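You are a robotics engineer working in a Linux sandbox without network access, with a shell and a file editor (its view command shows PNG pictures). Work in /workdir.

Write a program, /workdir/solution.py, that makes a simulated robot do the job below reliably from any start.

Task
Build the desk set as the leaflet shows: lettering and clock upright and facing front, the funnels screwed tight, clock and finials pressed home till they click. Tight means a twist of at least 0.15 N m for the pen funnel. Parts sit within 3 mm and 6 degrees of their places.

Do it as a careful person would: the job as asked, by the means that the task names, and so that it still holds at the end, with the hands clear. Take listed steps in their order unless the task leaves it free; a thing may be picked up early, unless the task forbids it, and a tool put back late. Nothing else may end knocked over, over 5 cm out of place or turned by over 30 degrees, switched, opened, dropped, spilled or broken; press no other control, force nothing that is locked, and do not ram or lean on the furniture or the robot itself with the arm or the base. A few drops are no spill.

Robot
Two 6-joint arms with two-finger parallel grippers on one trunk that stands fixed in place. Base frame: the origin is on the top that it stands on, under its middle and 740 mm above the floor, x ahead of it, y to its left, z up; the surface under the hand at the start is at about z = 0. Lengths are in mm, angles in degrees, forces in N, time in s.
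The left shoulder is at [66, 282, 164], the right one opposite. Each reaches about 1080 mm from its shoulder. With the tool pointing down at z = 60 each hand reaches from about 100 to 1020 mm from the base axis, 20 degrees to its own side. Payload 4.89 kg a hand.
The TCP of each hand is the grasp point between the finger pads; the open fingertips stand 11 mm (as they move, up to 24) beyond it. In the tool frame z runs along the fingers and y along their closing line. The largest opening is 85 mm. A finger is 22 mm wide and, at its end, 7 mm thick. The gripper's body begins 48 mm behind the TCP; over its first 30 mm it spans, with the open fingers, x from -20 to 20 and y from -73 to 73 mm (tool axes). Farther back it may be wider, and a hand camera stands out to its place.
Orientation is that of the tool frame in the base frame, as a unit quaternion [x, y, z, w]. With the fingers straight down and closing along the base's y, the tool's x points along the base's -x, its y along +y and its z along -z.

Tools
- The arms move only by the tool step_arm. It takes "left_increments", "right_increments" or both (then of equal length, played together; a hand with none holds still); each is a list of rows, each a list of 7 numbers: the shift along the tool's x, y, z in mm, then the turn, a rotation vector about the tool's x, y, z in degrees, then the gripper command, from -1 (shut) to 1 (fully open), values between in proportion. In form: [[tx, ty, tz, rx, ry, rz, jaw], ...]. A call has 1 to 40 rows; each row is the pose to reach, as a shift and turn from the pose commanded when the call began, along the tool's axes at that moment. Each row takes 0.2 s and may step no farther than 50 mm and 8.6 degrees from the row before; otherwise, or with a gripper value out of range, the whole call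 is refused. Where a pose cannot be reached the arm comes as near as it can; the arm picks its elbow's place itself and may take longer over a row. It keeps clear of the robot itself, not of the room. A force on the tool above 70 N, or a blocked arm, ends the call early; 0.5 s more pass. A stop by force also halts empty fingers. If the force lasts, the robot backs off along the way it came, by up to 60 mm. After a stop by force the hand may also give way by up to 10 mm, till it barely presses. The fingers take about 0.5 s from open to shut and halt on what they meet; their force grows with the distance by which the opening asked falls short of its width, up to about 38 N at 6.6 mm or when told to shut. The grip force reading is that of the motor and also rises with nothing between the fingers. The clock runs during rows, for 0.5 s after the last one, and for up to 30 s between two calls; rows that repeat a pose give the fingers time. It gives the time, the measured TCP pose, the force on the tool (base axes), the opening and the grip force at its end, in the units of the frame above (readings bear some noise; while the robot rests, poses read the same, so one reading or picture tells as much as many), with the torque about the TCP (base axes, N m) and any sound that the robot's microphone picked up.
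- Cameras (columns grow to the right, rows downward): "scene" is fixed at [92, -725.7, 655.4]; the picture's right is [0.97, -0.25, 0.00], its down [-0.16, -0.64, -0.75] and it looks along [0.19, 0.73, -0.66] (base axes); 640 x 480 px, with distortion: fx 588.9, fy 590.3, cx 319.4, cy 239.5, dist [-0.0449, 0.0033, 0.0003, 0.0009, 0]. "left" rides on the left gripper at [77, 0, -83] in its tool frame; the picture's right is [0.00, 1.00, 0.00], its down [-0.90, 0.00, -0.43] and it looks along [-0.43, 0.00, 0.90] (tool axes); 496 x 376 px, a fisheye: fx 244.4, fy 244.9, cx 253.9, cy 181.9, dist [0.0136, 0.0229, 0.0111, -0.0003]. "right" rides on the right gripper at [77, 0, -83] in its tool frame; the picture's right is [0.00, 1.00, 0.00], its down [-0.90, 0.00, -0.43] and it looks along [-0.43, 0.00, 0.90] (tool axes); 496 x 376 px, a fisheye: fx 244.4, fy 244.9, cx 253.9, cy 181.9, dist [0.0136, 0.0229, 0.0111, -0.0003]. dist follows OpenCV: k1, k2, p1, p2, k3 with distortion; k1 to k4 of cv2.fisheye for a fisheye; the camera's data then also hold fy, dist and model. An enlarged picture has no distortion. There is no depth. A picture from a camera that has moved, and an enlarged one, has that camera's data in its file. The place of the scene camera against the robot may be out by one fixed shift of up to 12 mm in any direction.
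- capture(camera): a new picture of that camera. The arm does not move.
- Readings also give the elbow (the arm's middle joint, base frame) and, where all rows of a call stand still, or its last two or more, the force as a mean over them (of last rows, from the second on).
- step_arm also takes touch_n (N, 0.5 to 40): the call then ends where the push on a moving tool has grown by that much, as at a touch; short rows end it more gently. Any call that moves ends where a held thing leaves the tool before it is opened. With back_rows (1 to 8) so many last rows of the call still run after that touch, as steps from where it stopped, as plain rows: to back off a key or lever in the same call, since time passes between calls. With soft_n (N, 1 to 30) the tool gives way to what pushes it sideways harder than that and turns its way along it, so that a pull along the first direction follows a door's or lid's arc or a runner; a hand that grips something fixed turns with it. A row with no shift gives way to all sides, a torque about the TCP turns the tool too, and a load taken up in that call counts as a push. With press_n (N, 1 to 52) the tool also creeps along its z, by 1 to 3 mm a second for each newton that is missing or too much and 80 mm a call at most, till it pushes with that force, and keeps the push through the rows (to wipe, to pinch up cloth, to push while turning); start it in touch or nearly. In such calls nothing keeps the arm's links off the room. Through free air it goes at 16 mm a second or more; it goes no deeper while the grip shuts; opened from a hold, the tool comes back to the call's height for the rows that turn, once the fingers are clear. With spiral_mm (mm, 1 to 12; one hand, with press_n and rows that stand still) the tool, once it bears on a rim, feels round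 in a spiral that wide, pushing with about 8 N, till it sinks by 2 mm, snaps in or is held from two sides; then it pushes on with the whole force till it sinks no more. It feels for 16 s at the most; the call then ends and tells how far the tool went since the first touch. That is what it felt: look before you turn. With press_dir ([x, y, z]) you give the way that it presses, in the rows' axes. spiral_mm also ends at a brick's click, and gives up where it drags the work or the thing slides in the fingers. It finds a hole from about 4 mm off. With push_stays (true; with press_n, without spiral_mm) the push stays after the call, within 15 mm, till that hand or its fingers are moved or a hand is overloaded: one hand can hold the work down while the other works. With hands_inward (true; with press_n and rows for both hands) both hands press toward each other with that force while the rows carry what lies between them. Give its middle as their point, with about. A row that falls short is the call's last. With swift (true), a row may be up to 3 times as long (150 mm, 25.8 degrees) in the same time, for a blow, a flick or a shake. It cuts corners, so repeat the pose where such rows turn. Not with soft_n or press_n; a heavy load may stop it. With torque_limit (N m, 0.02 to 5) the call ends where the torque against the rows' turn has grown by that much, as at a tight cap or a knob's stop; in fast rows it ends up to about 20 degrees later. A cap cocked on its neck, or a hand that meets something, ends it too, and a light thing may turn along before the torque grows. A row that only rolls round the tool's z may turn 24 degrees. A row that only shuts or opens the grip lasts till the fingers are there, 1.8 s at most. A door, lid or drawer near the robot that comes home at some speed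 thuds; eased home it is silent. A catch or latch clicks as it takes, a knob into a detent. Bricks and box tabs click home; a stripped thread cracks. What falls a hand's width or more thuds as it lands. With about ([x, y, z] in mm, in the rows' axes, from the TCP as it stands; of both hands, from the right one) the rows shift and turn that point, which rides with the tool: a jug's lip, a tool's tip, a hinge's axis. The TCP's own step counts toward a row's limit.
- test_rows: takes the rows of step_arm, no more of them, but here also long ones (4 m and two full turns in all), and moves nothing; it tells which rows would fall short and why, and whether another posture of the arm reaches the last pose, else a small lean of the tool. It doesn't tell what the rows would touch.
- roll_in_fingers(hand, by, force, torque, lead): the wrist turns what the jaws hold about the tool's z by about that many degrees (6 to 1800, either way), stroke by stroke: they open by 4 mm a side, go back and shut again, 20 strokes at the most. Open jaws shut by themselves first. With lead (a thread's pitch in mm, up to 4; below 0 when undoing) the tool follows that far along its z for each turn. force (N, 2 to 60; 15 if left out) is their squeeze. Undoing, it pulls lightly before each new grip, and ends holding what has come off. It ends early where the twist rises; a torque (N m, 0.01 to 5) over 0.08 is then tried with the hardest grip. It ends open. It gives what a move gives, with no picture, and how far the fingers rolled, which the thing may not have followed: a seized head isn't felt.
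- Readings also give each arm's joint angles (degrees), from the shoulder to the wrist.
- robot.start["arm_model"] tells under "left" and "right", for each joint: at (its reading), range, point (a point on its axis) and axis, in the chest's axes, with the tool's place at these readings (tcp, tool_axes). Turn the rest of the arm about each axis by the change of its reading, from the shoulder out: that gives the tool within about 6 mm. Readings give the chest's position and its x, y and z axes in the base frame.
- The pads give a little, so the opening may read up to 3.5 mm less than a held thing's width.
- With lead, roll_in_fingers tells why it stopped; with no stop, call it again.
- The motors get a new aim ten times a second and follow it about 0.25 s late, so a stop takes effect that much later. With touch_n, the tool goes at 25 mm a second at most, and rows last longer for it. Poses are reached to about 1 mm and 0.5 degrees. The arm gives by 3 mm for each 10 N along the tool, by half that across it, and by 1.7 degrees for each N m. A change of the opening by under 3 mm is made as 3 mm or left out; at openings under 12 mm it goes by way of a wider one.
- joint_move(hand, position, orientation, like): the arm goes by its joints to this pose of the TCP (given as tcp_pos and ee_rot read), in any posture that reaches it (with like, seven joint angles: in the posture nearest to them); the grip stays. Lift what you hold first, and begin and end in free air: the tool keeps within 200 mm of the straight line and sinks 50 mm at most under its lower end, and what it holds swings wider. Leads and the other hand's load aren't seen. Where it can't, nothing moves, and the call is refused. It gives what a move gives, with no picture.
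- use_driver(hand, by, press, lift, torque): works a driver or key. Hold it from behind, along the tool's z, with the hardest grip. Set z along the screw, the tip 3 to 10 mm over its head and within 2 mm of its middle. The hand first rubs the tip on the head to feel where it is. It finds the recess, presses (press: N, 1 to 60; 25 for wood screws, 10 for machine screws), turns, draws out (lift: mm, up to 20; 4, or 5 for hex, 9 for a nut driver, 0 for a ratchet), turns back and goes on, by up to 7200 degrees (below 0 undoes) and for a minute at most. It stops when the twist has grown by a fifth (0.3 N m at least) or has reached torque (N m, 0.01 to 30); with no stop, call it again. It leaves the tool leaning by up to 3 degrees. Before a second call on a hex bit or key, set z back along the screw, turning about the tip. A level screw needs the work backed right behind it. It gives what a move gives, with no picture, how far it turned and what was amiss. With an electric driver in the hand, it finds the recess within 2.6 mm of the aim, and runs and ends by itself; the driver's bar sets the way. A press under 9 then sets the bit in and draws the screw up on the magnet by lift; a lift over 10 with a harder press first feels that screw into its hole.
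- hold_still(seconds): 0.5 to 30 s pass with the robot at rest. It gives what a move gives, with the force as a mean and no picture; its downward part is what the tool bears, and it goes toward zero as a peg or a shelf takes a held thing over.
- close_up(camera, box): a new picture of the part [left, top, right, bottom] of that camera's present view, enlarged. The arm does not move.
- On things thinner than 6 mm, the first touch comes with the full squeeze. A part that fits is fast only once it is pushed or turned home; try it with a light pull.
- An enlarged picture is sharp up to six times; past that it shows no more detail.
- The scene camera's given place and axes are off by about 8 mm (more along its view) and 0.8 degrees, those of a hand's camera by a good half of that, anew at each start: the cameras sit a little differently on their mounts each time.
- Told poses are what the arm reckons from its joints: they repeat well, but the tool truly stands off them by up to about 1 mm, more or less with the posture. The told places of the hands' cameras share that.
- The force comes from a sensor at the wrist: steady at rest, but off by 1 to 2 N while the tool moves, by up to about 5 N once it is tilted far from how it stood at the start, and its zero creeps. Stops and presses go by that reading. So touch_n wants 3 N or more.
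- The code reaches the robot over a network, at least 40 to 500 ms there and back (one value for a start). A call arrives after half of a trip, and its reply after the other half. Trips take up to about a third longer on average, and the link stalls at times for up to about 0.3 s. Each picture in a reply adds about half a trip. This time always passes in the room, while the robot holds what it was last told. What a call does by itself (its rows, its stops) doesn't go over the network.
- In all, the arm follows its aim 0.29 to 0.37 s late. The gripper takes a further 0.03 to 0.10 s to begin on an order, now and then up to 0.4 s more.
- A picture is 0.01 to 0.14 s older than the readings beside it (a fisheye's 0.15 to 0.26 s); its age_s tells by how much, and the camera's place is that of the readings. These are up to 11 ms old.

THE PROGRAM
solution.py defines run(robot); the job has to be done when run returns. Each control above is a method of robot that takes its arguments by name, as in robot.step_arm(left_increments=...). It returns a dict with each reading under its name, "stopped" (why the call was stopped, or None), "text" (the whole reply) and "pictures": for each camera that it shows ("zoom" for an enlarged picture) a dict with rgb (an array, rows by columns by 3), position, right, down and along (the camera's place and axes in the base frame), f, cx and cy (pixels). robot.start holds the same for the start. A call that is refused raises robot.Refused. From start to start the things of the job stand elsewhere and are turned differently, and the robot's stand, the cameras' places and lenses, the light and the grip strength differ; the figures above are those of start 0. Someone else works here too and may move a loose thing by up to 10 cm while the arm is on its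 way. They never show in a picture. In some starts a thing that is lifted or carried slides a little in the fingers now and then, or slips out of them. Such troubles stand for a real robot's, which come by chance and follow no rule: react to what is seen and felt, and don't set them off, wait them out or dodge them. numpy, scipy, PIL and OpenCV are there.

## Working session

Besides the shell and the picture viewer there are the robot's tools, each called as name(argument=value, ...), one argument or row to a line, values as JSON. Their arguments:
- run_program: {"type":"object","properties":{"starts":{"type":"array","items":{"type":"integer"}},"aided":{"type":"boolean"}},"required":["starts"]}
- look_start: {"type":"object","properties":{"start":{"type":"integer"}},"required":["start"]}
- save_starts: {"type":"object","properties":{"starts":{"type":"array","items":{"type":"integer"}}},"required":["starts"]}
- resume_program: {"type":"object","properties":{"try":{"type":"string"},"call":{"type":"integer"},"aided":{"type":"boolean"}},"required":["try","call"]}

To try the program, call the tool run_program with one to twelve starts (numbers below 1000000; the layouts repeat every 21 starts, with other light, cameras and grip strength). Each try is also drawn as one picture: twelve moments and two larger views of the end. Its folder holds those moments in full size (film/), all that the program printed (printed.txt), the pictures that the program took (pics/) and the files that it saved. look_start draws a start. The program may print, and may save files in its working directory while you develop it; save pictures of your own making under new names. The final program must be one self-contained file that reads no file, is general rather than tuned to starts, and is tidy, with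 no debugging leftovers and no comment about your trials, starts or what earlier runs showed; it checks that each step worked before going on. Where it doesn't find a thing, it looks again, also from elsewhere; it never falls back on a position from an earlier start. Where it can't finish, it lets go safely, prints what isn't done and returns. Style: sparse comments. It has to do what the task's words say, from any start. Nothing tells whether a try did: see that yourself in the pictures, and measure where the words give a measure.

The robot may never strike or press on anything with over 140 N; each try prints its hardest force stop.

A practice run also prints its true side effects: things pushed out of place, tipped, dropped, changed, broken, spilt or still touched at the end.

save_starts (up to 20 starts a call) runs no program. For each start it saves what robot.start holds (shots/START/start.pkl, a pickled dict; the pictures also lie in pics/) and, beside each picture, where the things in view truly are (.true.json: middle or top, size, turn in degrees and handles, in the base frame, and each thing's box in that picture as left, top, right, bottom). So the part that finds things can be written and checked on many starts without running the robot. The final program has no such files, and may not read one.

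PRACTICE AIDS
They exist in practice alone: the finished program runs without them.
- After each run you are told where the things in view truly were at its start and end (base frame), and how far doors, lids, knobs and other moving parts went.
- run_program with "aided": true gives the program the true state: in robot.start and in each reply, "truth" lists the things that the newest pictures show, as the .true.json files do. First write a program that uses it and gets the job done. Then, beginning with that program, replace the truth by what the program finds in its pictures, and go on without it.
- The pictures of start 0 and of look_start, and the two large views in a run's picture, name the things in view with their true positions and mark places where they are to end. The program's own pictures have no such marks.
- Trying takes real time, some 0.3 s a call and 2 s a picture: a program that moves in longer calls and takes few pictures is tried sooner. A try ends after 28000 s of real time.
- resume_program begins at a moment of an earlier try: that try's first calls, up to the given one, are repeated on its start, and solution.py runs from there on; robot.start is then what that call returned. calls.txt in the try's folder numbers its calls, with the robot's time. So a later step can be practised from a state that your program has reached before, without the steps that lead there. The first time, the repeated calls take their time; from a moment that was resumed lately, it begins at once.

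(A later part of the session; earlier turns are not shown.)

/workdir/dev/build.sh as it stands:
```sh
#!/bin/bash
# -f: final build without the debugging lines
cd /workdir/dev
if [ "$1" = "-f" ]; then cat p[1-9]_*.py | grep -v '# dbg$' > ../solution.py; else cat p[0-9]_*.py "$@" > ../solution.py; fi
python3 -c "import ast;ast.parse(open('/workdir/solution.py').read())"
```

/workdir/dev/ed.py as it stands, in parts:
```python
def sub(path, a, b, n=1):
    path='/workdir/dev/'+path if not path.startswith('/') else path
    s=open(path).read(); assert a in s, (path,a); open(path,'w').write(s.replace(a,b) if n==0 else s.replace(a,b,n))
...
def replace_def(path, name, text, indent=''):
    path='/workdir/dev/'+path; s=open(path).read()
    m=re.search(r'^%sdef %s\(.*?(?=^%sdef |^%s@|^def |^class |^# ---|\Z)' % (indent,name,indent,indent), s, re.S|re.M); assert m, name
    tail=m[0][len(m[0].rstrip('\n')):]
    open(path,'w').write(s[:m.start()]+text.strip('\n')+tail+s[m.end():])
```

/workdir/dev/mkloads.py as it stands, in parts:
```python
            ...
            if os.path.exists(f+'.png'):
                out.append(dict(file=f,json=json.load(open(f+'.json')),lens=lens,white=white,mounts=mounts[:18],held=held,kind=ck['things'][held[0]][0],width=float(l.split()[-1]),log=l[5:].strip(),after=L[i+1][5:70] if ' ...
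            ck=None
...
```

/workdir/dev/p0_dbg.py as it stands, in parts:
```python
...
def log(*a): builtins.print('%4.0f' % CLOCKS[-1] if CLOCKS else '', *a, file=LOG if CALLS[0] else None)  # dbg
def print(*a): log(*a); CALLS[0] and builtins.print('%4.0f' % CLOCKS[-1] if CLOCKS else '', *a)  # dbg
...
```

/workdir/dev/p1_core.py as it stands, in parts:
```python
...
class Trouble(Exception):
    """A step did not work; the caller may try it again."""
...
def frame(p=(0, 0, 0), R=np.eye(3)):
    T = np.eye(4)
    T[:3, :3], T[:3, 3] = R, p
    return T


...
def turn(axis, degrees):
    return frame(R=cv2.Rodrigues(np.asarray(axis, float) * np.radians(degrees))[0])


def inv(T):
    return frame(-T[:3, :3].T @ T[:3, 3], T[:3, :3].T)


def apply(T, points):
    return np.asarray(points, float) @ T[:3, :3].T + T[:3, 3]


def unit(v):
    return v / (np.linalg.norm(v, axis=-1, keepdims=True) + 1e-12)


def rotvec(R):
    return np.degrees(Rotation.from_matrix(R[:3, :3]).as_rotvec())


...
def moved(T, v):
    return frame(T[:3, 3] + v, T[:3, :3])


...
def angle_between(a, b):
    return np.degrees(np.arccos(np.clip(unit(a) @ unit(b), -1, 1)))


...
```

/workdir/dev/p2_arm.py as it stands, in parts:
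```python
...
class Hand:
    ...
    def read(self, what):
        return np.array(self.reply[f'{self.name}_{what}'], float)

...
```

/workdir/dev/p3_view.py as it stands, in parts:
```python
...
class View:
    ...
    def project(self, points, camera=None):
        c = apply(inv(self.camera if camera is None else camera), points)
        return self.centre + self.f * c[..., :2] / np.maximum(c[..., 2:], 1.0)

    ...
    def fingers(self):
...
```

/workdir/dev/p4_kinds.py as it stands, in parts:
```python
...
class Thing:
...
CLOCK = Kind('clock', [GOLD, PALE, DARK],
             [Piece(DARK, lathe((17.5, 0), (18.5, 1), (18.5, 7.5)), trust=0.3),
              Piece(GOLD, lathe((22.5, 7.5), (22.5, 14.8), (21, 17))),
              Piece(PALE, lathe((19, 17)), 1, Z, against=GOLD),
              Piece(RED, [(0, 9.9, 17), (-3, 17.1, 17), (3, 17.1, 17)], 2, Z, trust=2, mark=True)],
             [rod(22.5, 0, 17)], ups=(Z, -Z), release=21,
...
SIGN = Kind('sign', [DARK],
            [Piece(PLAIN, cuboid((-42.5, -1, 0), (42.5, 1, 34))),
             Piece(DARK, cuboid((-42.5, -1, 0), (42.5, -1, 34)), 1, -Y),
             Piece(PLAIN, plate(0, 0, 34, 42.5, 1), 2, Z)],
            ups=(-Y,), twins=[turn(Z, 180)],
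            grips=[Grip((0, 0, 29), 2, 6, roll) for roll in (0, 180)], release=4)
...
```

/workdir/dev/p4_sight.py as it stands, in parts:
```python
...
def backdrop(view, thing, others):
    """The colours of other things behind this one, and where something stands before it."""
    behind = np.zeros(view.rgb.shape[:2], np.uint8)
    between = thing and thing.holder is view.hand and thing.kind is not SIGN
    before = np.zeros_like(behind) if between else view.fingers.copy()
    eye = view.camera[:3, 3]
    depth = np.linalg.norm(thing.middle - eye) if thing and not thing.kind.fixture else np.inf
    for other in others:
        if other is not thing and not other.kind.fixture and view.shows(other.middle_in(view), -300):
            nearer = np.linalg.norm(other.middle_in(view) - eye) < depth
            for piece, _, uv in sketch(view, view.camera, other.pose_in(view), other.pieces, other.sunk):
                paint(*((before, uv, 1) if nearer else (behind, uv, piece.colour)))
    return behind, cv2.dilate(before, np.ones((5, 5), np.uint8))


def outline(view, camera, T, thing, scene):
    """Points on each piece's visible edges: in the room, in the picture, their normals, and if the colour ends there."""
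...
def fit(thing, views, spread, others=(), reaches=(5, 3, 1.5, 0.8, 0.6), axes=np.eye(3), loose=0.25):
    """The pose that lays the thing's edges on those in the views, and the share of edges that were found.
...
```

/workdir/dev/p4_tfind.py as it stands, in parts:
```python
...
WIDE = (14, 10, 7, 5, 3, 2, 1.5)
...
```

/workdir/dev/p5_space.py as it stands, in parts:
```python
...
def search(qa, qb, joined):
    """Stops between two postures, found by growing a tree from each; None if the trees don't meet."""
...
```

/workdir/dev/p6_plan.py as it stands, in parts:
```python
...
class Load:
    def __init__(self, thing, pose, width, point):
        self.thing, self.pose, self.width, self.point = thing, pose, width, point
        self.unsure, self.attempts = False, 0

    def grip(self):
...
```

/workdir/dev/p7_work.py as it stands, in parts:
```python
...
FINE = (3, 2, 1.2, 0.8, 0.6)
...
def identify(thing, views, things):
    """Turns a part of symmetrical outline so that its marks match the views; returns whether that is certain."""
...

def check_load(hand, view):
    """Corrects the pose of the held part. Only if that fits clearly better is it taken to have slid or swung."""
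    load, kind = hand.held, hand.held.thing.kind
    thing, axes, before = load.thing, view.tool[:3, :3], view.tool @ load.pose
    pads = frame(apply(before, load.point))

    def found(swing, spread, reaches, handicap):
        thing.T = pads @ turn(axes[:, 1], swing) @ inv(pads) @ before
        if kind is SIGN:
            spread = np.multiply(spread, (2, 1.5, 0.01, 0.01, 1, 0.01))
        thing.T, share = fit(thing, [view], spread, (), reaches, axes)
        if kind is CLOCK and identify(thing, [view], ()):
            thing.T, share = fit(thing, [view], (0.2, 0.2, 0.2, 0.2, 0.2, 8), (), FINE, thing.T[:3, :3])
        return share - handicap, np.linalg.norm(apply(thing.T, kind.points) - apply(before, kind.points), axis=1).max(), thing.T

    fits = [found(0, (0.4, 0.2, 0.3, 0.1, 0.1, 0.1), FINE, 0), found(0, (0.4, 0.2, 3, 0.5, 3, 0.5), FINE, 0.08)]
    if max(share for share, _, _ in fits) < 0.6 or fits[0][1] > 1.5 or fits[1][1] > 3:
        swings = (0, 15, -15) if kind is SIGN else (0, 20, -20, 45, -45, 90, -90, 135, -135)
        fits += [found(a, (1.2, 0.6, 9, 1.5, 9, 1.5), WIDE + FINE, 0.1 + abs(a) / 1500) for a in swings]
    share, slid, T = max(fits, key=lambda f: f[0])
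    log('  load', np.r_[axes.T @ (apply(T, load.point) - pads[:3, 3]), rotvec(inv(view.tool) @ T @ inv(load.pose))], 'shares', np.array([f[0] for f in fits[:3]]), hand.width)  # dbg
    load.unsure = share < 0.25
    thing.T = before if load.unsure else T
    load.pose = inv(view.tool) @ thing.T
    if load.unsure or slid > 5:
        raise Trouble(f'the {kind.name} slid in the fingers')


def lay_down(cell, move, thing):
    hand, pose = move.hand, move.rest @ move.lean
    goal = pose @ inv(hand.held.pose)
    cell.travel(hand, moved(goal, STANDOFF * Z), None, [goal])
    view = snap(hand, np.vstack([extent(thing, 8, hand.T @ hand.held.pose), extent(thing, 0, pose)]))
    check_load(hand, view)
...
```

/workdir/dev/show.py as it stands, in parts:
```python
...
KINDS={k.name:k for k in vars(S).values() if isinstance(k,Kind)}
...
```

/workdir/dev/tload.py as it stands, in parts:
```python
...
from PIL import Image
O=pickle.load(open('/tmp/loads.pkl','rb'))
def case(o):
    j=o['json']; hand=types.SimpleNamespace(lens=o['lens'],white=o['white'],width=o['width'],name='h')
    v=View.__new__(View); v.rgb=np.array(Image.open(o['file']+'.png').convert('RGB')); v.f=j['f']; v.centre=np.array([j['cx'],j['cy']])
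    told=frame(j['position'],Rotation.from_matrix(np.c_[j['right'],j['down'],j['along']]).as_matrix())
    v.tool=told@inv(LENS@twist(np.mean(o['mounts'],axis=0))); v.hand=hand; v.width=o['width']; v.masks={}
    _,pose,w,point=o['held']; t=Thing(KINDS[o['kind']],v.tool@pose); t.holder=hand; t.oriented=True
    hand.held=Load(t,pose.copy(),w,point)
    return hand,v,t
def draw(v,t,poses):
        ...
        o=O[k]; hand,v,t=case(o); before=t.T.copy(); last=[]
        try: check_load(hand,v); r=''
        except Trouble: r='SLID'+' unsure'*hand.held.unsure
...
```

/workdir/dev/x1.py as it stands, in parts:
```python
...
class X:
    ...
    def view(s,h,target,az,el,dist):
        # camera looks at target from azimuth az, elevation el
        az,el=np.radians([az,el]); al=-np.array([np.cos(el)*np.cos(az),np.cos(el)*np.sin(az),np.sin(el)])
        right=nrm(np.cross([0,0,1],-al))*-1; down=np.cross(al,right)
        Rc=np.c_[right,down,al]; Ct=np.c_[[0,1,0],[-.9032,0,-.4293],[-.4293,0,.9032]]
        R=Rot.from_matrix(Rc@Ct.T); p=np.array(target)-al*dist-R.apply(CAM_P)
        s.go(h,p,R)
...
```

```bash
cd /workdir; cat py; dev/build.sh; ./py dev/tload.py finial 2>&1 | cut -c1-190
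```

```text
#!/bin/bash
cd /workdir; PYTHONPATH=/workdir/dev:$PYTHONPATH exec python3 "$@"
```

```bash
cd /workdir; sed -i 's/^O=pickle/from builtins import print\nO=pickle/' dev/tload.py; ./py dev/tload.py finial 2>&1 | cut -c1-190
```

```text
42 034_start17 finial g [0.7 0.  0.7] | [ 0.3 -0.4 -0.   0.  -0.  -0. ] [0.77 0.68]  | was [ 0.34 -0.44 -0.01 0. -0.01 -0.02] 
43 034_start17 finial g [ 0. -0.  1.] | [ 0.5  0.3  0.   0.2 -4.5  0. ] [0.56 0.64]  | was [ 0.49 0.33 0. 0.24 -4.48 0.01] 
44 034_start17 finial g [-0.1 -0.   1. ] | [ 1.   0.4  0.5 -0.   0.   0. ] [0.85 0.74]  | was [ 0.98 0.39 0.46 -0. 0.01 0. ] 
45 034_start17 finial g [0.7 0.  0.7] | [ 0.5  0.4  0.1 -0.  -0.   0. ] [0.45 0.4  0.38]  | was [ 0.52 0.39 0.05 -0.02 -0.01 0.04] 
46 034_start17 finial g [0. 0. 1.] | [-0.1  0.4 -0.   0.  -0.  -0. ] [0.67 0.65]  | was [-0.1 0.44 -0. 0.01 -0.01 -0. ] 
59 038_start13 finial g [-0.  0.  1.] | [ 0.2  0.2  0.1  0.  -0.  -0. ] [0.65 0.61]  | was [ 0.17 0.24 0.09 0.03 -0.01 -0. ] 
60 038_start13 finial g [-0.8  0.   0.6] | [-0.3  0.3 -0.1  0.   0.   0. ] [0.72 0.67]  | was [-0.26 0.3 -0.07 0.02 0.03 0.02] 
61 038_start13 finial g [-0.  0.  1.] | [ 0.1  0.3  0.   0.1 -0.   0. ] [0.6  0.56]  | was [ 0.06 0.29 0.02 0.05 -0.01 0. ] 
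170 038_start24 finial g [0. 0. 1.] | [0.  0.4 0.  0.  0.  0. ] [0.61 0.56]  | was [0.02 0.4 0.04 0.03 0. 0. ] 
171 038_start24 finial g [ 0.6 -0.   0.8] | [-0.2  0.4  1.2  0.3 -2.8  0.2] [0.72 0.75]  | was [-0.23 0.37 1.22 0.34 -2.82 0.22] 
172 038_start24 finial g [-0.7  0.   0.7] | [ 0.8  0.4  0.5 -0.   0.1 -0. ] [0.76 0.71]  | was [ 0.82 0.4 0.5 -0.01 0.09 -0.03] 
173 038_start24 finial g [0. 0. 1.] | [ 0.8  0.3  0.4  0.  -0.  -0. ] [0.73 0.68]  | was [ 0.84 0.35 0.42 0.01 -0.03 -0. ] 
187 039_start12 finial g [-0.  0.  1.] | [-0.1 -0.3  0.  -0.  -0.  -0. ] [0.78 0.75]  | was [-0.09 -0.27 0.03 -0.02 -0.02 -0. ] 
188 039_start12 finial g [-0.1 -0.   1. ] | [ 0.  -0.3 -0.  -0.   0.   0.1] [0.75 0.72]  | was [ 0.02 -0.26 -0.02 -0. 0. 0.05] 
189 039_start12 finial g [ 0.7 -0.   0.7] | [ 1.  -0.3  0.4  0.  -0.  -0. ] [0.69 0.64]  | was [ 1.01 -0.25 0.39 0.03 -0.02 -0.03] 
190 039_start12 finial g [ 0. -0.  1.] | [-0.6 -0.3 -0.2  0.  -0.   0. ] [0.69 0.67 0.69]  | was [-0.58 -0.29 -0.18 0.01 -0.02 0. ] 
207 039_start15 finial g [-0.  0.  1.] | [  3.8   0.1  -6.6  -0.5 -12.8   0.2] [0.63 0.71 0.72] SLID | was [ 3.83 0.11 -6.64 -0.53 -12.8 0.2 ] slid in the fingers.
208 039_start15 finial g [-0.2  0.   1. ] | [ 0.1  0.  -0.2 -0.   0.  -0. ] [0.7  0.58]  | was [ 0.1 0.03 -0.16 -0.02 0.01 -0. ] 
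209 039_start15 finial g [-0.  0.  1.] | [  3.6   0.2  -6.3  -0.2 -12.3   0.3] [0.68 0.67 0.76] SLID | was [ 3.59 0.16 -6.26 -0.16 -12.33 0.26] slid in the fingers.
210 039_start15 finial g [-0.2 -0.   1. ] | [ 0.1  0.  -0.1 -0.   0.  -0. ] [0.71 0.66]  | was [ 0.13 0.01 -0.13 -0.02 0.01 -0. ] 
211 039_start15 finial g [0. 0. 1.] | [ 3.5  0.1 -4.4 -0.3 -9.  -0. ] [0.53 0.49 0.61] SLID | was [ 3.53 0.12 -4.36 -0.26 -8.96 -0.01] slid in the fingers.
212 039_start15 finial g [-0.2  0.   1. ] | [ 0.2 -0.  -0.1 -0.   0.   0. ] [0.75 0.68]  | was [ 0.18 -0. -0.07 -0. 0.01 0. ] 
226 039_start37 finial g [-0. -0.  1.] | [ 0.4 -0.5 -1.1  0.6 -5.3  0.1] [0.69 0.79]  | was [ 0.38 -0.49 -1.15 0.57 -5.32 0.07] 
227 039_start37 finial g [0.7 0.  0.7] | [ 0.4 -0.4  0.1  0.  -0.  -0. ] [0.74 0.66]  | was [ 0.45 -0.38 0.14 0.04 -0.01 -0.05] 
228 039_start37 finial g [ 0. -0.  1.] | [ 0.  -0.3 -0.1 -0.1  0.  -0. ] [0.74 0.64]  | was [ 0.02 -0.3 -0.05 -0.05 0.01 -0. ] 
251 039_start6 finial g [-0.  0.  1.] | [-0.1 -0.  -0.7 -0.7  1.  -0.1] [0.61 0.63]  | was [-0.07 -0.05 -0.66 -0.65 1. -0.06] 
252 039_start6 finial g [-0.7  0.   0.7] | [-0.4 -0.  -0.  -0.   0.  -0. ] [0.69 0.65]  | was [-0.44 -0.01 -0.01 -0.05 0.04 -0.05] 
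253 039_start6 finial g [0. 0. 1.] | [-0.2 -0.1 -0.1 -0.   0.  -0. ] [0.64 0.58]  | was [-0.21 -0.12 -0.13 -0.05 0.01 -0. ] 
269 039_start7 finial g [-0.8  0.   0.6] | [-0.5  0.5 -0.1  0.  -0.  -0. ] [0.75 0.66]  | was [-0.49 0.5 -0.15 0. -0.01 -0.02] 
270 039_start7 finial g [ 0. -0.  1.] | [-0.1  0.1 -0.1 -0.   0.   0. ] [0.64 0.55]  | was [-0.09 0.15 -0.15 -0.01 0.01 0. ] 
271 039_start7 finial g [0.6 0.  0.8] | [ 1.2  0.5  0.4  0.1 -0.  -0. ] [0.73 0.65]  | was [ 1.21 0.52 0.36 0.05 -0.01 -0.02] 
272 039_start7 finial g [ 0. -0.  1.] | [ 0.3  0.4  0.2  0.  -0.   0. ] [0.73 0.73]  | was [ 0.3 0.36 0.17 0.03 -0.02 0. ] 
282 039_start9 finial g [ 0. -0.  1.] | [  3.4   0.4  -5.8   0.4 -11.3  -0.2] [0.6  0.68 0.77] SLID | was [ 3.43 0.44 -5.79 0.37 -11.26 -0.2 ] slid in the fingers.
283 039_start9 finial g [-0.2 -0.   1. ] | [ 0.  -0.  -0.2  0.   0.   0. ] [0.66 0.58]  | was [ 0.05 -0.03 -0.18 0.01 0.01 0. ] 
284 039_start9 finial g [ 0. -0.  1.] | [  0.4   0.2  -8.4   0.3 -70.4  -0.1] [0.57 0.59 0.59] SLID | was [ 0.39 0.2 -8.35 0.27 -70.44 -0.09] slid in the fingers.
285 039_start9 finial g [-0.9 -0.   0.3] | [-0.  -0.  -0.1  0.  -0.   0. ] [0.7  0.58]  | was [-0.04 -0. -0.1 0.01 -0.01 0.02] 
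286 039_start9 finial g [-0.  0.  1.] | [ 0.4  0.4  0.2  0.  -0.  -0. ] [0.71 0.65]  | was [ 0.44 0.37 0.24 0.02 -0.03 -0. ] 
287 039_start9 finial g [-0.  0.  1.] | [ 2.2 -0.  -4.7 -1.8 -7.6 -0.4] [0.57 0.67 0.72] SLID | was [ 2.22 -0.01 -4.66 -1.83 -7.59 -0.37] slid in the fingers.
294 040_start7 finial g [-0. -0.  1.] | [ 0.4  0.5  0.2  0.1 -0.   0. ] [0.72 0.66]  | was [ 0.43 0.46 0.23 0.05 -0.02 0. ] 
295 040_start7 finial g [-0.8 -0.   0.6] | [-0.1  0.4 -0.6 -0.5 -0.3 -1.2] [0.57 0.61]  | was [-0.14 0.4 -0.57 -0.49 -0.34 -1.23] 
296 040_start7 finial g [0. 0. 1.] | [ 0.4  0.3 -0.3  0.5 -5.   0.1] [0.61 0.65]  | was [ 0.39 0.35 -0.26 0.53 -5.04 0.11] 
```

```bash
cd /workdir; ./py dev/tload.py 207,209,282,284,287,43,226,45,171,188 >/dev/null
```

```text
(no output)
```

View /tmp/o.png

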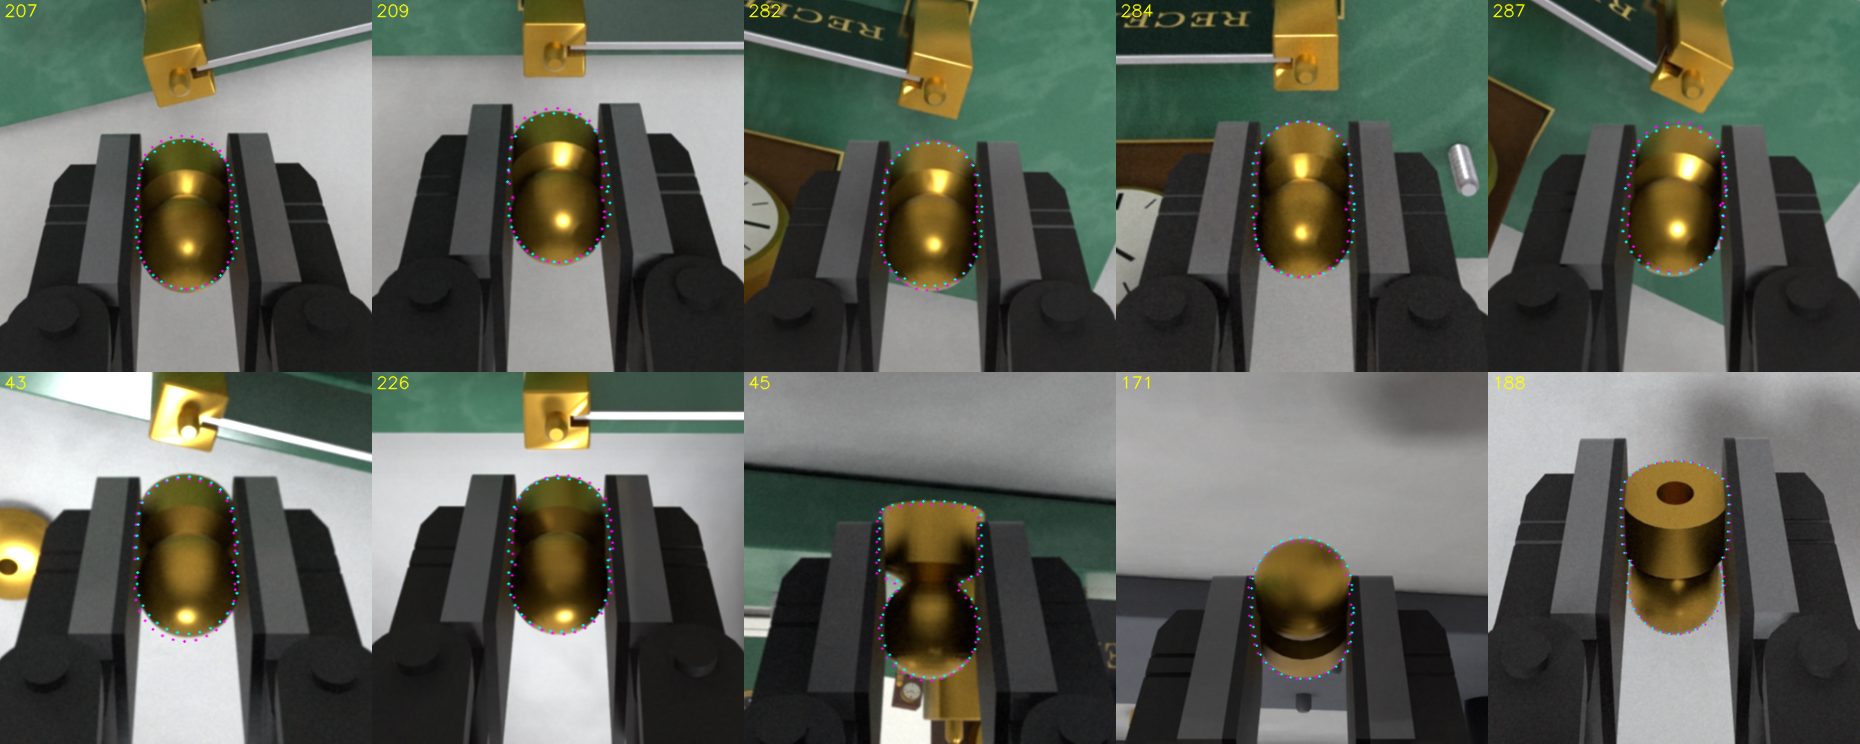

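```bash
cd /workdir; ./py dev/tload.py > /tmp/old.txt 2>&1; python3 - <<'E'
import re
for l in open('/tmp/old.txt'):
    m=re.search(r'\| \[([^\]]*)\]',l); v=[float(x) for x in m[1].split()]
    if 'finial' not in l and ((v[0]**2+v[2]**2)**.5>1.6 or max(map(abs,v[3:]))>2.5 or 'SLID' in l): print(re.sub(' +',' ',l[:l.index('| was')]))
E
```

```text
2 034_start13 clock g [ 0.5 -0. 0.8] | [ -0.6 0.4 -2.3 2.4 -26.1 -0.4] [0.14 0.74 0.75] SLID 
3 034_start13 clock g [ 0.1 -0. 1. ] | [ -0.4 0. -1.9 1. -31.6 -0.6] [ 0.08 -0.01 0.52] SLID 
16 034_start15 sign g [ 0. -0. 1.] | [ 1. -0.5 -0. 0. 16.1 0. ] [0.71 0.59 0.78] SLID 
17 034_start15 sign g [-0. 0. 1.] | [ 0.8 -0.5 -0. 0. 16.6 0. ] [0.65 0.58 0.7 ] SLID 
18 034_start15 sign g [0. 0. 1.] | [-1.7 0.2 -0. 0. 0. 0. ] [0.67 0.63 0.61] 
20 034_start16 clock case g [-0.9 0. 0.3] | [ 1.3 -0.2 6.3 0. -1. -0.1] [0.17 0.11 0.75] SLID 
78 038_start15 sign g [-0. 0. 1.] | [ 0. 0.1 0. -0. -5.7 0. ] [0.8 0.82 0.8 ] SLID 
83 038_start16 clock case g [-0.9 -0. 0.3] | [-6. -0.2 1.8 0.1 1.1 -0. ] [0.35 0.26 0.82] SLID 
98 038_start16 clock g [-0. 0. 1.] | [-1.6 0.3 -0.5 -0. 0.1 0. ] [0.77 0.69 0.67] 
100 038_start16 clock g [0. 0. 1.] | [-1.6 0.4 -0.8 0.2 0.1 -0.5] [0.87 0.79 0.77] 
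108 038_start16 clock g [-0. 0. 1.] | [-1.7 0.3 -0.5 -0. 0.1 0. ] [0.84 0.78 0.74] 
120 038_start16 clock g [-0. -0. 1.] | [-1.8 0.3 -0.8 0.1 0. 9. ] [0.76 0.68 0.67] SLID 
194 039_start12 funnel g [-0.8 0. 0.6] | [ -5.7 -0.2 -6.6 -0.6 -56.1 1. ] [0.11 0.04 0.55] SLID 
224 039_start37 pillar g [0. 0. 1.] | [ 0.8 0. -0.2 0.3 3.8 -3.2] [0.54 0.56 0.58] 
232 039_start37 funnel g [-0.7 0. 0.7] | [-0.5 -0.1 2.2 -0.3 4.5 -0. ] [0.88 0.9 0.78] SLID 
235 039_start37 funnel g [-0.6 0. 0.8] | [ 1.8 -0. -0.2 0. -0. 0. ] [1. 0.92 0.9 ] 
241 039_start6 clock g [-0. 0. 1.] | [-0.8 -0.9 4.9 0.1 1.6 -2.1] [0.83 0.83 0.82] SLID 
243 039_start6 clock g [ 0.7 -0. 0.8] | [ 1.9 -0.5 1.3 -1.3 0. 1.1] [0.93 0.84 0.82] 
246 039_start6 pillar g [0. 0. 1.] | [-0.9 -0. 8.4 -2.2 6.8 -0.7] [0.37 0.37 0.49] SLID 
263 039_start7 clock case g [ 0. -0. 1.] | [ -0.2 0.2 23.4 0.1 -179.8 -0.2] [0.34 0.24 0.18] SLID 
278 039_start9 pillar g [-0. -0. 1.] | [ 0.6 0.2 16. -1. -0.8 -0.2] [0.56 0.48 0.63] SLID 
288 040_start7 clock case g [-0.7 0. 0.7] | [ 2.9 -0.1 3.1 0.9 5. 0.6] [0.6 0.6 0.77] SLID 
292 040_start7 pillar g [-0. 0. 1.] | [ 0.1 0.4 2. -0.1 -1.9 0.3] [0.52 0.67] 
```

```bash
cd /workdir; cat dev/ed.py; cat > /tmp/e1.py <<'E'
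from ed import *
replace_def('p7_work.py','check_load','''def check_load(hand, view):
    """Corrects the pose of the held part. Only if that fits clearly better is it taken to have slid down or swung."""
    load, kind = hand.held, hand.held.thing.kind
    thing, across, before = load.thing, view.tool[:3, 1], view.tool @ load.pose
    pads = frame(apply(before, load.point))
    downs = [unit(v - across * (v @ across)) for v in (-Z, view.tool[:3, :3] @ load.down)]

    def found(handicap, spread, down=view.tool[:3, 2], slide=0, swing=0, reaches=FINE):
        thing.T = moved(pads @ turn(across, swing) @ inv(pads) @ before, slide * down)
        axes = np.c_[np.cross(across, down), across, down]
        if kind is SIGN:
            spread = np.multiply(spread, (2, 1.5, 0.01, 0.01, 1, 0.01))
        thing.T, share = fit(thing, [view], spread, (), reaches, axes)
        if kind is CLOCK and identify(thing, [view], ()):
            thing.T, share = fit(thing, [view], (0.2, 0.2, 0.2, 0.2, 0.2, 8), (), FINE, thing.T[:3, :3])
        way = axes.T @ (apply(thing.T, load.point) - pads[:3, 3]) / spread[:3]
        return share - handicap - 0.005 * (way[0] ** 2 + (way[2] ** 2 if way[2] < 0 or not slide else 0)), thing.T

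    fits = [found(0, (0.4, 0.2, 0.3, 0.1, 0.1, 0.1))]
    for down in downs[:1 + (angle_between(*downs) > 15)]:
        slides = (0.1,) if kind is SIGN else (2, 6, 11, 17, 24)
        fits += [found(0.1, (0.4 + slide / 8, 0.2, 3, 0.5, 3, 0.5), down, slide) for slide in slides]
    if max(share for share, _ in fits) < 0.55:
        swings = (0, 15, -15) if kind is SIGN else (0, 20, -20, 45, -45, 90, -90, 125, -125)
        fits += [found(0.15 + abs(a) / 1000, (3, 0.6, 9, 1.5, 9, 1.5), downs[0], 0, a, WIDE + FINE) for a in swings]
    share, T = max(fits, key=lambda f: f[0])
    log('  load', np.r_[view.tool[:3, :3].T @ (apply(T, load.point) - pads[:3, 3]), rotvec(inv(view.tool) @ T @ inv(load.pose))], 'shares', np.array([fits[0][0], max(f[0] for f in fits[1:]), len(fits)]), hand.width)  # dbg
    load.unsure = share < 0.25
    thing.T = before if load.unsure else T
    load.pose = inv(view.tool) @ thing.T
    if load.unsure or np.linalg.norm(apply(T, kind.points) - apply(before, kind.points), axis=1).max() > 5:
        raise Trouble(f'the {kind.name} slid in the fingers')
''')
sub('p6_plan.py','''        self.unsure, self.attempts = False, 0
''','''        self.down, self.unsure, self.attempts = -(thing.T @ inv(pose))[2, :3], False, 0
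''')
sub('p4_sight.py','''    between = thing and thing.holder is view.hand and thing.kind is not SIGN
    before = np.zeros_like(behind) if between else view.fingers.copy()
''','''    before = view.fingers.copy()
''')
E
./py /tmp/e1.py; dev/build.sh; python3 - <<'E'
s=open('/workdir/dev/mkloads.py').read()
s=s.replace("kind=ck['things'][held[0]][0],","kind=ck['things'][held[0]][0],T=ck['things'][held[0]][1],")
open('/workdir/dev/mkloads.py','w').write(s)
s=open('/workdir/dev/tload.py').read()
s=s.replace("t=Thing(KINDS[o['kind']],v.tool@pose)","t=Thing(KINDS[o['kind']],o['T'])").replace("    return hand,v,t","    t.T=v.tool@pose\n    return hand,v,t")
open('/workdir/dev/tload.py','w').write(s)
open('/tmp/flt.py','w').write('''import re,sys
import numpy as np
old=open('/tmp/old.txt').read().split('\\n')
for l,o in zip(open('/tmp/new.txt'),old):
    f=lambda l:np.array([float(x) for x in re.search(r'\\| \\[([^\\]]*)\\]',l)[1].split()])
    v,w=f(l),f(o)
    if np.hypot(v[0],v[2])>1.6 or np.abs(v[3:]).max()>2.5 or 'SLID' in l[:l.index('| was')] or np.abs(v-w).max()>0.8: print(re.sub(' +',' ',l[:l.index('| was')]),'| old',w.tolist())
''')
E
./py dev/mkloads.py; time ./py dev/tload.py > /tmp/new.txt 2>&1; python3 /tmp/flt.py
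```

```text
def sub(path, a, b, n=1):
    path='/workdir/dev/'+path if not path.startswith('/') else path
    s=open(path).read(); assert a in s, (path,a); open(path,'w').write(s.replace(a,b) if n==0 else s.replace(a,b,n))
import re
def replace_def(path, name, text, indent=''):
    path='/workdir/dev/'+path; s=open(path).read()
    m=re.search(r'^%sdef %s\(.*?(?=^%sdef |^%s@|^def |^class |^# ---|\Z)' % (indent,name,indent,indent), s, re.S|re.M); assert m, name
    tail=m[0][len(m[0].rstrip('\n')):]
    open(path,'w').write(s[:m.start()]+text.strip('\n')+tail+s[m.end():])
 298
 Counter({'clock': 117, 'finial': 41, 'clock case': 36, 'pillar': 29, 'sign': 25, 'funnel': 21, 'rosette': 14, 'pen': 14, 'cased clock': 1})
real	0m1.643s
user	0m1.724s
sys	0m0.112s
Traceback (most recent call last):
  File "/tmp/flt.py", line 6, in <module>
    v,w=f(l),f(o)
        ~^^^
  File "/tmp/flt.py", line 5, in <lambda>
    f=lambda l:np.array([float(x) for x in re.search(r'\| \[([^\]]*)\]',l)[1].split()])
                                           ~~~~~~~~~~~~~~~~~~~~~~~~~~~~~~~^^^
TypeError: 'NoneType' object is not subscriptable
```

```bash
cd /workdir; tail -8 /tmp/new.txt
```

```text
During handling of the above exception, another exception occurred:

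Traceback (most recent call last):
  File "/workdir/dev/tload.py", line 27, in <module>
    except Trouble: r='SLID'+' unsure'*hand.held.unsure
                             ~~~~~~~~~^~~~~~~~~~~~~~~~~
TypeError: can't multiply sequence by non-int of type 'numpy.bool'
```

```bash
cd /workdir; sed -i "s/' unsure'\*hand.held.unsure/' unsure'*bool(hand.held.unsure)/" dev/tload.py;  time ./py dev/tload.py > /tmp/new.txt 2>&1; python3 /tmp/flt.py
```

```text
2 034_start13 clock g [ 0.5 -0. 0.8] | [ -0.9 0.4 -1.8 2.4 -25.6 -0.4] [ 0.14 0.75 11. ] SLID  | old [-0.6, 0.4, -2.3, 2.4, -26.1, -0.4]
3 034_start13 clock g [ 0.1 -0. 1. ] | [ -0.4 0. -1.9 1.1 -31.5 -0.6] [ 0.05 0.52 20. ] SLID  | old [-0.4, 0.0, -1.9, 1.0, -31.6, -0.6]
4 034_start13 clock case g [0. 0. 1.] | [-1.4 0.2 2.1 0.1 1.9 -0.2] [0.7 0.72 6. ]  | old [0.1, 0.3, 0.3, 0.2, 1.6, -0.2]
11 034_start15 pillar g [-0. 0. 1.] | [ 0.2 -0.3 -0.1 0.1 0.1 -0. ] [0.83 0.74 6. ]  | old [-0.2, 0.0, -0.3, 0.5, 1.5, -1.0]
16 034_start15 sign g [ 0. -0. 1.] | [-0.9 0.2 -0. 0. -0. 0. ] [0.7 0.56 2. ]  | old [1.0, -0.5, -0.0, 0.0, 16.1, 0.0]
17 034_start15 sign g [-0. 0. 1.] | [-1.6 0.2 -0. 0. 0. 0. ] [0.63 0.53 2. ]  | old [0.8, -0.5, -0.0, 0.0, 16.6, 0.0]
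18 034_start15 sign g [0. 0. 1.] | [-1.7 0.2 -0. 0. 0. 0. ] [0.65 0.6 2. ]  | old [-1.7, 0.2, -0.0, 0.0, 0.0, 0.0]
20 034_start16 clock case g [-0.9 0. 0.3] | [ 1.6 -0.2 5.8 -0. -0.9 -0.1] [ 0.18 0.82 11. ] SLID  | old [1.3, -0.2, 6.3, 0.0, -1.0, -0.1]
40 034_start17 pillar g [0. 0. 1.] | [-0.1 0.4 3. -0.3 0. 0.2] [0.73 0.75 6. ]  | old [1.3, 0.4, 0.9, 0.0, -0.1, 0.0]
43 034_start17 finial g [ 0. -0. 1.] | [ 0.7 0.4 0.2 0. 0. -0. ] [0.98 0.9 6. ]  | old [0.5, 0.3, 0.0, 0.2, -4.5, 0.0]
75 038_start15 pillar g [ 0. -0. 1.] | [ 0.2 -0. -0.3 0. 0.1 -0. ] [0.84 0.75 6. ]  | old [-0.0, 0.3, -0.3, 0.4, 1.4, -0.9]
78 038_start15 sign g [-0. 0. 1.] | [ 0. 0.2 0.1 -0. -5.7 0. ] [0.78 0.8 2. ] SLID  | old [0.0, 0.1, 0.0, -0.0, -5.7, 0.0]
83 038_start16 clock case g [-0.9 -0. 0.3] | [-6.3 -0.1 2.2 0.1 1.1 0. ] [ 0.26 0.84 11. ] SLID  | old [-6.0, -0.2, 1.8, 0.1, 1.1, -0.0]
91 038_start16 clock g [-0. -0. 1.] | [-0.5 -0.2 -1.2 -1.4 0.2 -0.2] [0.79 0.81 6. ]  | old [-0.8, -0.2, -0.8, -0.4, -0.1, 0.1]
98 038_start16 clock g [-0. 0. 1.] | [-1.6 0.3 -0.5 -0. 0.1 0. ] [0.73 0.71 6. ]  | old [-1.6, 0.3, -0.5, -0.0, 0.1, 0.0]
100 038_start16 clock g [0. 0. 1.] | [-1.3 0.4 -1.3 0.8 0.7 -0.3] [0.84 0.85 6. ]  | old [-1.6, 0.4, -0.8, 0.2, 0.1, -0.5]
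108 038_start16 clock g [-0. 0. 1.] | [-1.7 0.3 -0.5 -0. 0.1 0. ] [0.83 0.82 6. ]  | old [-1.7, 0.3, -0.5, -0.0, 0.1, 0.0]
120 038_start16 clock g [-0. -0. 1.] | [-1.3 0.3 -1.5 0.4 0.9 3. ] [0.7 0.71 6. ]  | old [-1.8, 0.3, -0.8, 0.1, 0.0, 9.0]
171 038_start24 finial g [ 0.6 -0. 0.8] | [ 0.2 0.4 0.1 0. -0. 0. ] [0.97 0.87 6. ]  | old [-0.2, 0.4, 1.2, 0.3, -2.8, 0.2]
194 039_start12 funnel g [-0.8 0. 0.6] | [ -8.2 -0.3 -3.1 -0.6 -55.8 0.8] [-0. 0.55 20. ] SLID  | old [-5.7, -0.2, -6.6, -0.6, -56.1, 1.0]
204 039_start15 pillar g [ 0. -0. 1.] | [ 0.7 -0.4 0.3 0.1 0. -0. ] [0.93 0.85 6. ]  | old [0.2, 0.4, 0.7, 1.1, 0.6, -0.2]
207 039_start15 finial g [-0. 0. 1.] | [-0.4 -0. -0.2 -0. 0. 0. ] [0.99 0.9 6. ]  | old [3.8, 0.1, -6.6, -0.5, -12.8, 0.2]
209 039_start15 finial g [-0. 0. 1.] | [-0.4 0.1 -0.2 0. -0. -0. ] [0.99 0.9 6. ]  | old [3.6, 0.2, -6.3, -0.2, -12.3, 0.3]
211 039_start15 finial g [0. 0. 1.] | [0.6 0. 0.2 0. 0. 0. ] [0.87 0.81 6. ]  | old [3.5, 0.1, -4.4, -0.3, -9.0, -0.0]
224 039_start37 pillar g [0. 0. 1.] | [ 1.2 -0.3 6.7 0.4 -2.6 -0.1] [0.45 0.66 6. ] SLID  | old [0.8, 0.0, -0.2, 0.3, 3.8, -3.2]
226 039_start37 finial g [-0. -0. 1.] | [-0.1 -0.3 -0. 0. -0. 0. ] [1. 0.9 6. ]  | old [0.4, -0.5, -1.1, 0.6, -5.3, 0.1]
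232 039_start37 funnel g [-0.7 0. 0.7] | [-0.7 -0.1 2. -0.2 3.6 -0. ] [ 0.83 0.85 11. ]  | old [-0.5, -0.1, 2.2, -0.3, 4.5, -0.0]
235 039_start37 funnel g [-0.6 0. 0.8] | [ 1.8 -0. -0.2 0. 0. 0. ] [ 0.9 0.89 11. ]  | old [1.8, -0.0, -0.2, 0.0, -0.0, 0.0]
241 039_start6 clock g [-0. 0. 1.] | [-1.1 -0.9 5.4 -0.1 1.2 -2.1] [0.37 0.9 6. ] SLID  | old [-0.8, -0.9, 4.9, 0.1, 1.6, -2.1]
243 039_start6 clock g [ 0.7 -0. 0.8] | [ 1.8 -0.5 1.6 -1.4 0.6 0.8] [ 0.78 0.88 11. ]  | old [1.9, -0.5, 1.3, -1.3, 0.0, 1.1]
244 039_start6 pillar g [0. 0. 1.] | [-0.8 -0.3 22.5 -1. 0.4 -0.1] [0.53 0.71 6. ] SLID  | old [0.3, -0.4, 0.1, -0.0, 0.0, -0.0]
245 039_start6 pillar g [0. 0. 1.] | [-0.5 -0.2 19.7 -1.2 -0.3 -0.3] [0.58 0.71 6. ] SLID  | old [0.6, -0.2, 0.2, 0.0, -0.0, -0.0]
246 039_start6 pillar g [0. 0. 1.] | [-0.3 0.2 18.4 -1.8 -1. 0. ] [0.64 0.85 6. ] SLID  | old [-0.9, -0.0, 8.4, -2.2, 6.8, -0.7]
251 039_start6 finial g [-0. 0. 1.] | [-0.5 -0.2 -0.2 0. 0. 0. ] [0.99 0.9 6. ]  | old [-0.1, -0.0, -0.7, -0.7, 1.0, -0.1]
263 039_start7 clock case g [ 0. -0. 1.] | [-1.3 0.2 21.8 0.1 0.2 0.1] [0.32 0.65 6. ] SLID  | old [-0.2, 0.2, 23.4, 0.1, -179.8, -0.2]
278 039_start9 pillar g [-0. -0. 1.] | [-1.2 0.1 18.2 -0.5 0.4 0.1] [0.63 0.72 6. ] SLID  | old [0.6, 0.2, 16.0, -1.0, -0.8, -0.2]
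282 039_start9 finial g [ 0. -0. 1.] | [-0. 0.5 0. 0. -0. 0. ] [1. 0.9 6. ]  | old [3.4, 0.4, -5.8, 0.4, -11.3, -0.2]
284 039_start9 finial g [ 0. -0. 1.] | [-0.1 0.1 -0.1 0. 0. 0. ] [1. 0.9 6. ]  | old [0.4, 0.2, -8.4, 0.3, -70.4, -0.1]
287 039_start9 finial g [-0. 0. 1.] | [-0.4 -0. -0.2 -0.1 0. 0. ] [0.96 0.87 6. ]  | old [2.2, -0.0, -4.7, -1.8, -7.6, -0.4]
288 040_start7 clock case g [-0.7 0. 0.7] | [2.9 0.1 3.1 0.3 5. 0.3] [ 0.51 0.8 11. ] SLID  | old [2.9, -0.1, 3.1, 0.9, 5.0, 0.6]
292 040_start7 pillar g [-0. 0. 1.] | [ 0.3 0.3 0.7 -0. -0.2 0. ] [0.83 0.79 6. ]  | old [0.1, 0.4, 2.0, -0.1, -1.9, 0.3]
295 040_start7 finial g [-0.8 -0. 0.6] | [-0.4 0.6 -0.2 -0.1 0. -0.1] [ 0.9 0.83 11. ]  | old [-0.1, 0.4, -0.6, -0.5, -0.3, -1.2]
296 040_start7 finial g [0. 0. 1.] | [ 0.4 0.5 0.2 -0. 0. -0. ] [0.99 0.9 6. ]  | old [0.4, 0.3, -0.3, 0.5, -5.0, 0.1]
real	0m43.685s
user	0m41.606s
sys	0m2.370s
```

```bash
cd /workdir; ./py dev/tload.py 4,16,17,78,120,40,224,244,245,246,278,232,235,100,263 >/dev/null
```

```text
(no output)
```

View /tmp/o.png

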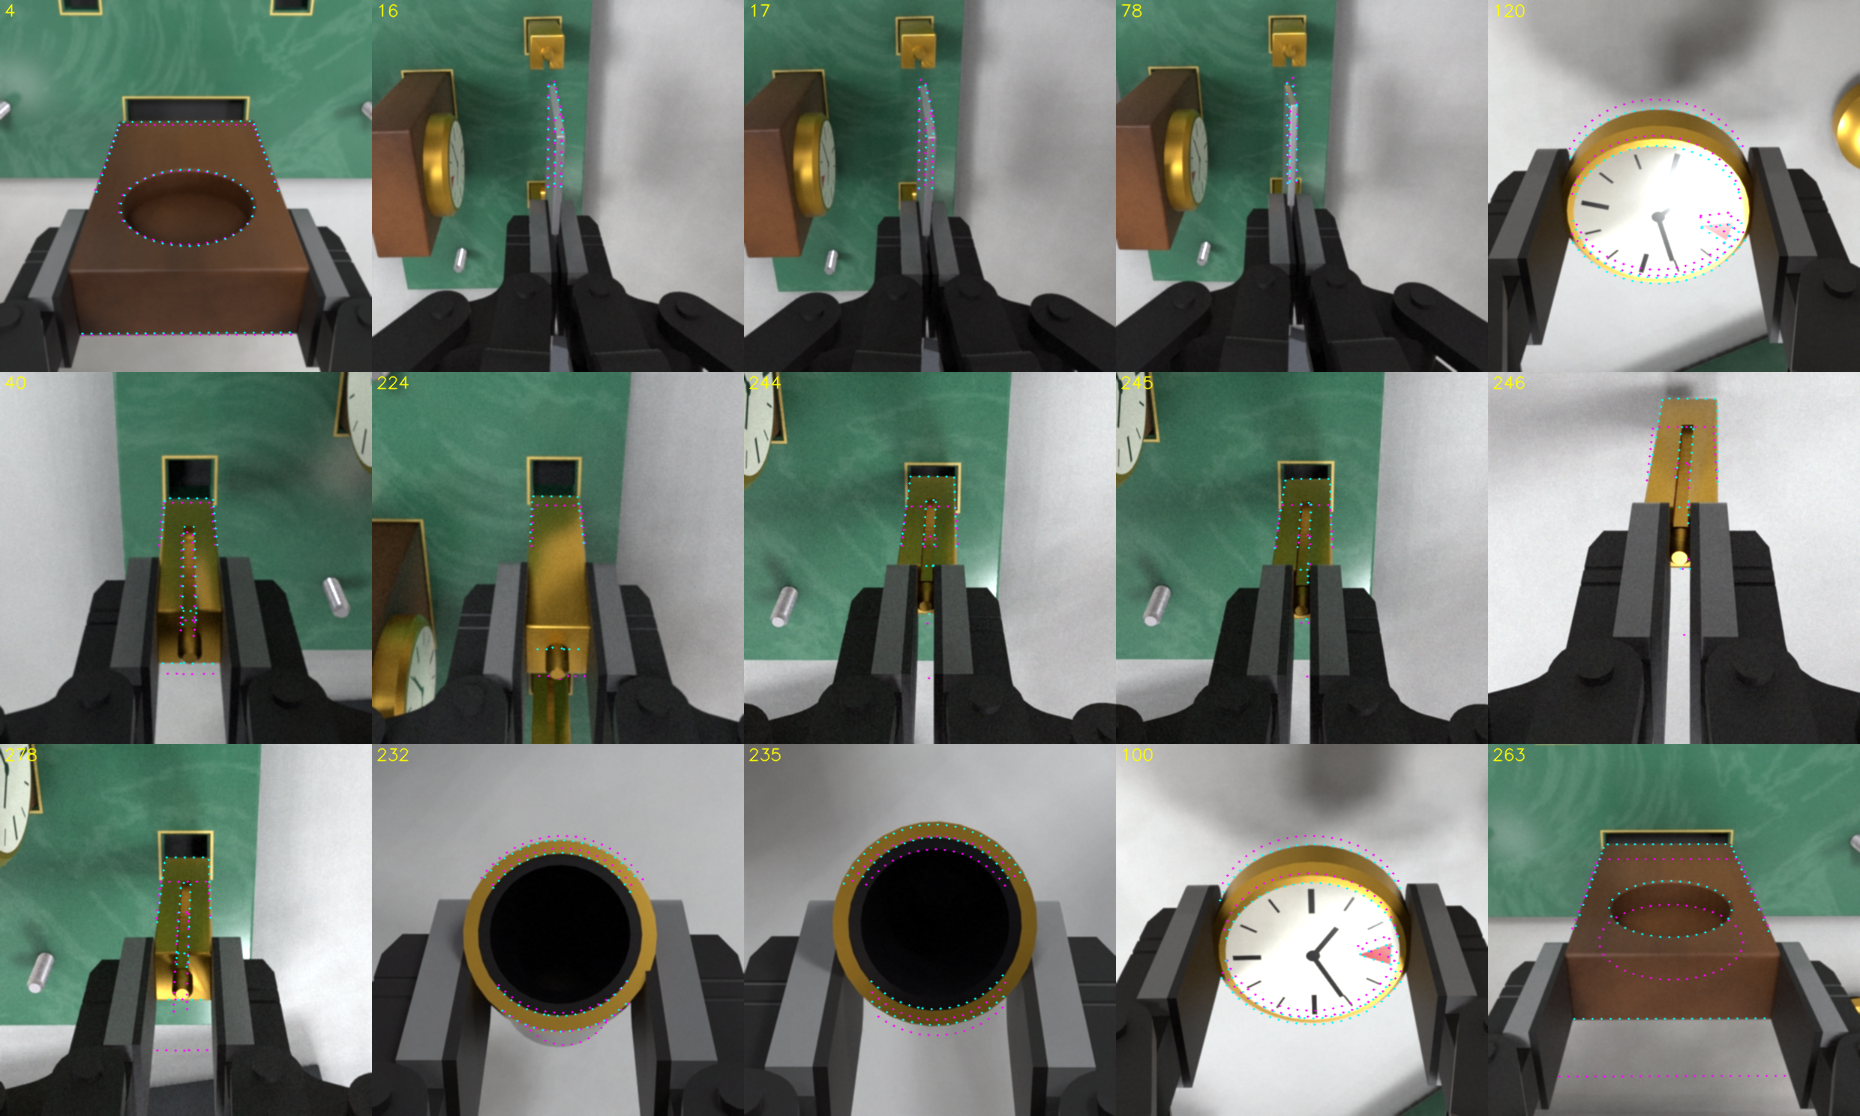

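```bash
cd /workdir; cat > /tmp/a6.py <<'E'
from tload import *
ims=[]
for k in (224,16,78):
    o=O[k]; hand,v,t=case(o); before=t.T.copy()
    try: check_load(hand,v)
    except Trouble: pass
    im=np.ascontiguousarray(np.uint8(np.clip(v.balanced*200,0,255))); c=v.project(t.middle).astype(int); x,y=np.clip(c,140,356)
    big=cv2.resize(im[y-140:y+140,x-70:x+70],None,fx=4,fy=4,interpolation=cv2.INTER_CUBIC)
    for T,col in zip((before,t.T),((255,0,255),(0,255,255))):
        for piece,P,at,n,_ in outline(v,v.camera,T,t,backdrop(v,t,())):
            for a in at: cv2.circle(big,np.int32((a+.5-(x-70,y-140))*4).tolist(),2,col,-1)
    ims.append(big)
cv2.imwrite('/tmp/o.png',np.hstack(ims)[...,::-1])
E
./py /tmp/a6.py; grep -A22 -m2 "held pillar" runs/039_start37/log.txt | grep -v "reply" | tail -22 | cut -c1-150
```

```text
   load [ 1.22 -0.25  6.69  0.39 -2.55 -0.14] shares [0.45 0.66 6.  ] 14.0
   load [-0.87  0.18 -0.    0.   -0.01  0.  ] shares [0.7  0.56 2.  ] 2.0
   load [ 0.    0.15  0.1  -0.   -5.73  0.  ] shares [0.78 0.8  2.  ] 2.0
 759 ckpt 326 held pillar
 761   base [-1.23  0.94  0.31 -0.    0.    0.07] share 0.99
 763   load [-0.1  -0.55 -0.11  0.03  0.03 -0.02] shares [0.77 0.69] 14.0
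 763   base [-0.32  0.07  0.54  0.    0.01 -0.09] share 0.99
 765   above [-0.61  0.1  -0.68 -0.2  -0.03  0.09]
 766   above [ 0.9  -0.17  0.72 -0.09 -0.03  0.09]
 769   slid None False short 0.38 [ 1.29  0.34 -0.38  0.38 -0.48  0.09] F [0.1 1.6 5.6] 
 773   verify pillar [ 0.39  0.15 -0.92  0.   -1.16  0.12] share 0.78 cover 0.57
 773 ckpt 337 pillar
--
 803 ckpt 351 held pillar
 808   base [0.09 0.07 0.05 0.   0.   0.13] share 1.00
 813   load [ 0.82  0.   -0.2   0.28  3.76 -3.2 ] shares [0.54 0.56 0.58] 14.0
 813   base [-0.05  0.05  0.23  0.    0.   -0.05] share 0.98
 815   above [ 0.31 -0.18 -0.23 -0.35  0.    0.1 ]
 816   above [-0.15 -0.07  0.31  0.45 -0.01  0.07]
 819   slid None False short 9.80 [-0.64  0.59 -9.78  0.09 -0.   -0.26] F [0.3 1.7 8.2] 
 822   slid None False short 9.80 [-0.53  0.79 -9.79  0.21 -0.01 -0.27] F [1.5 0.2 8.9] 
```

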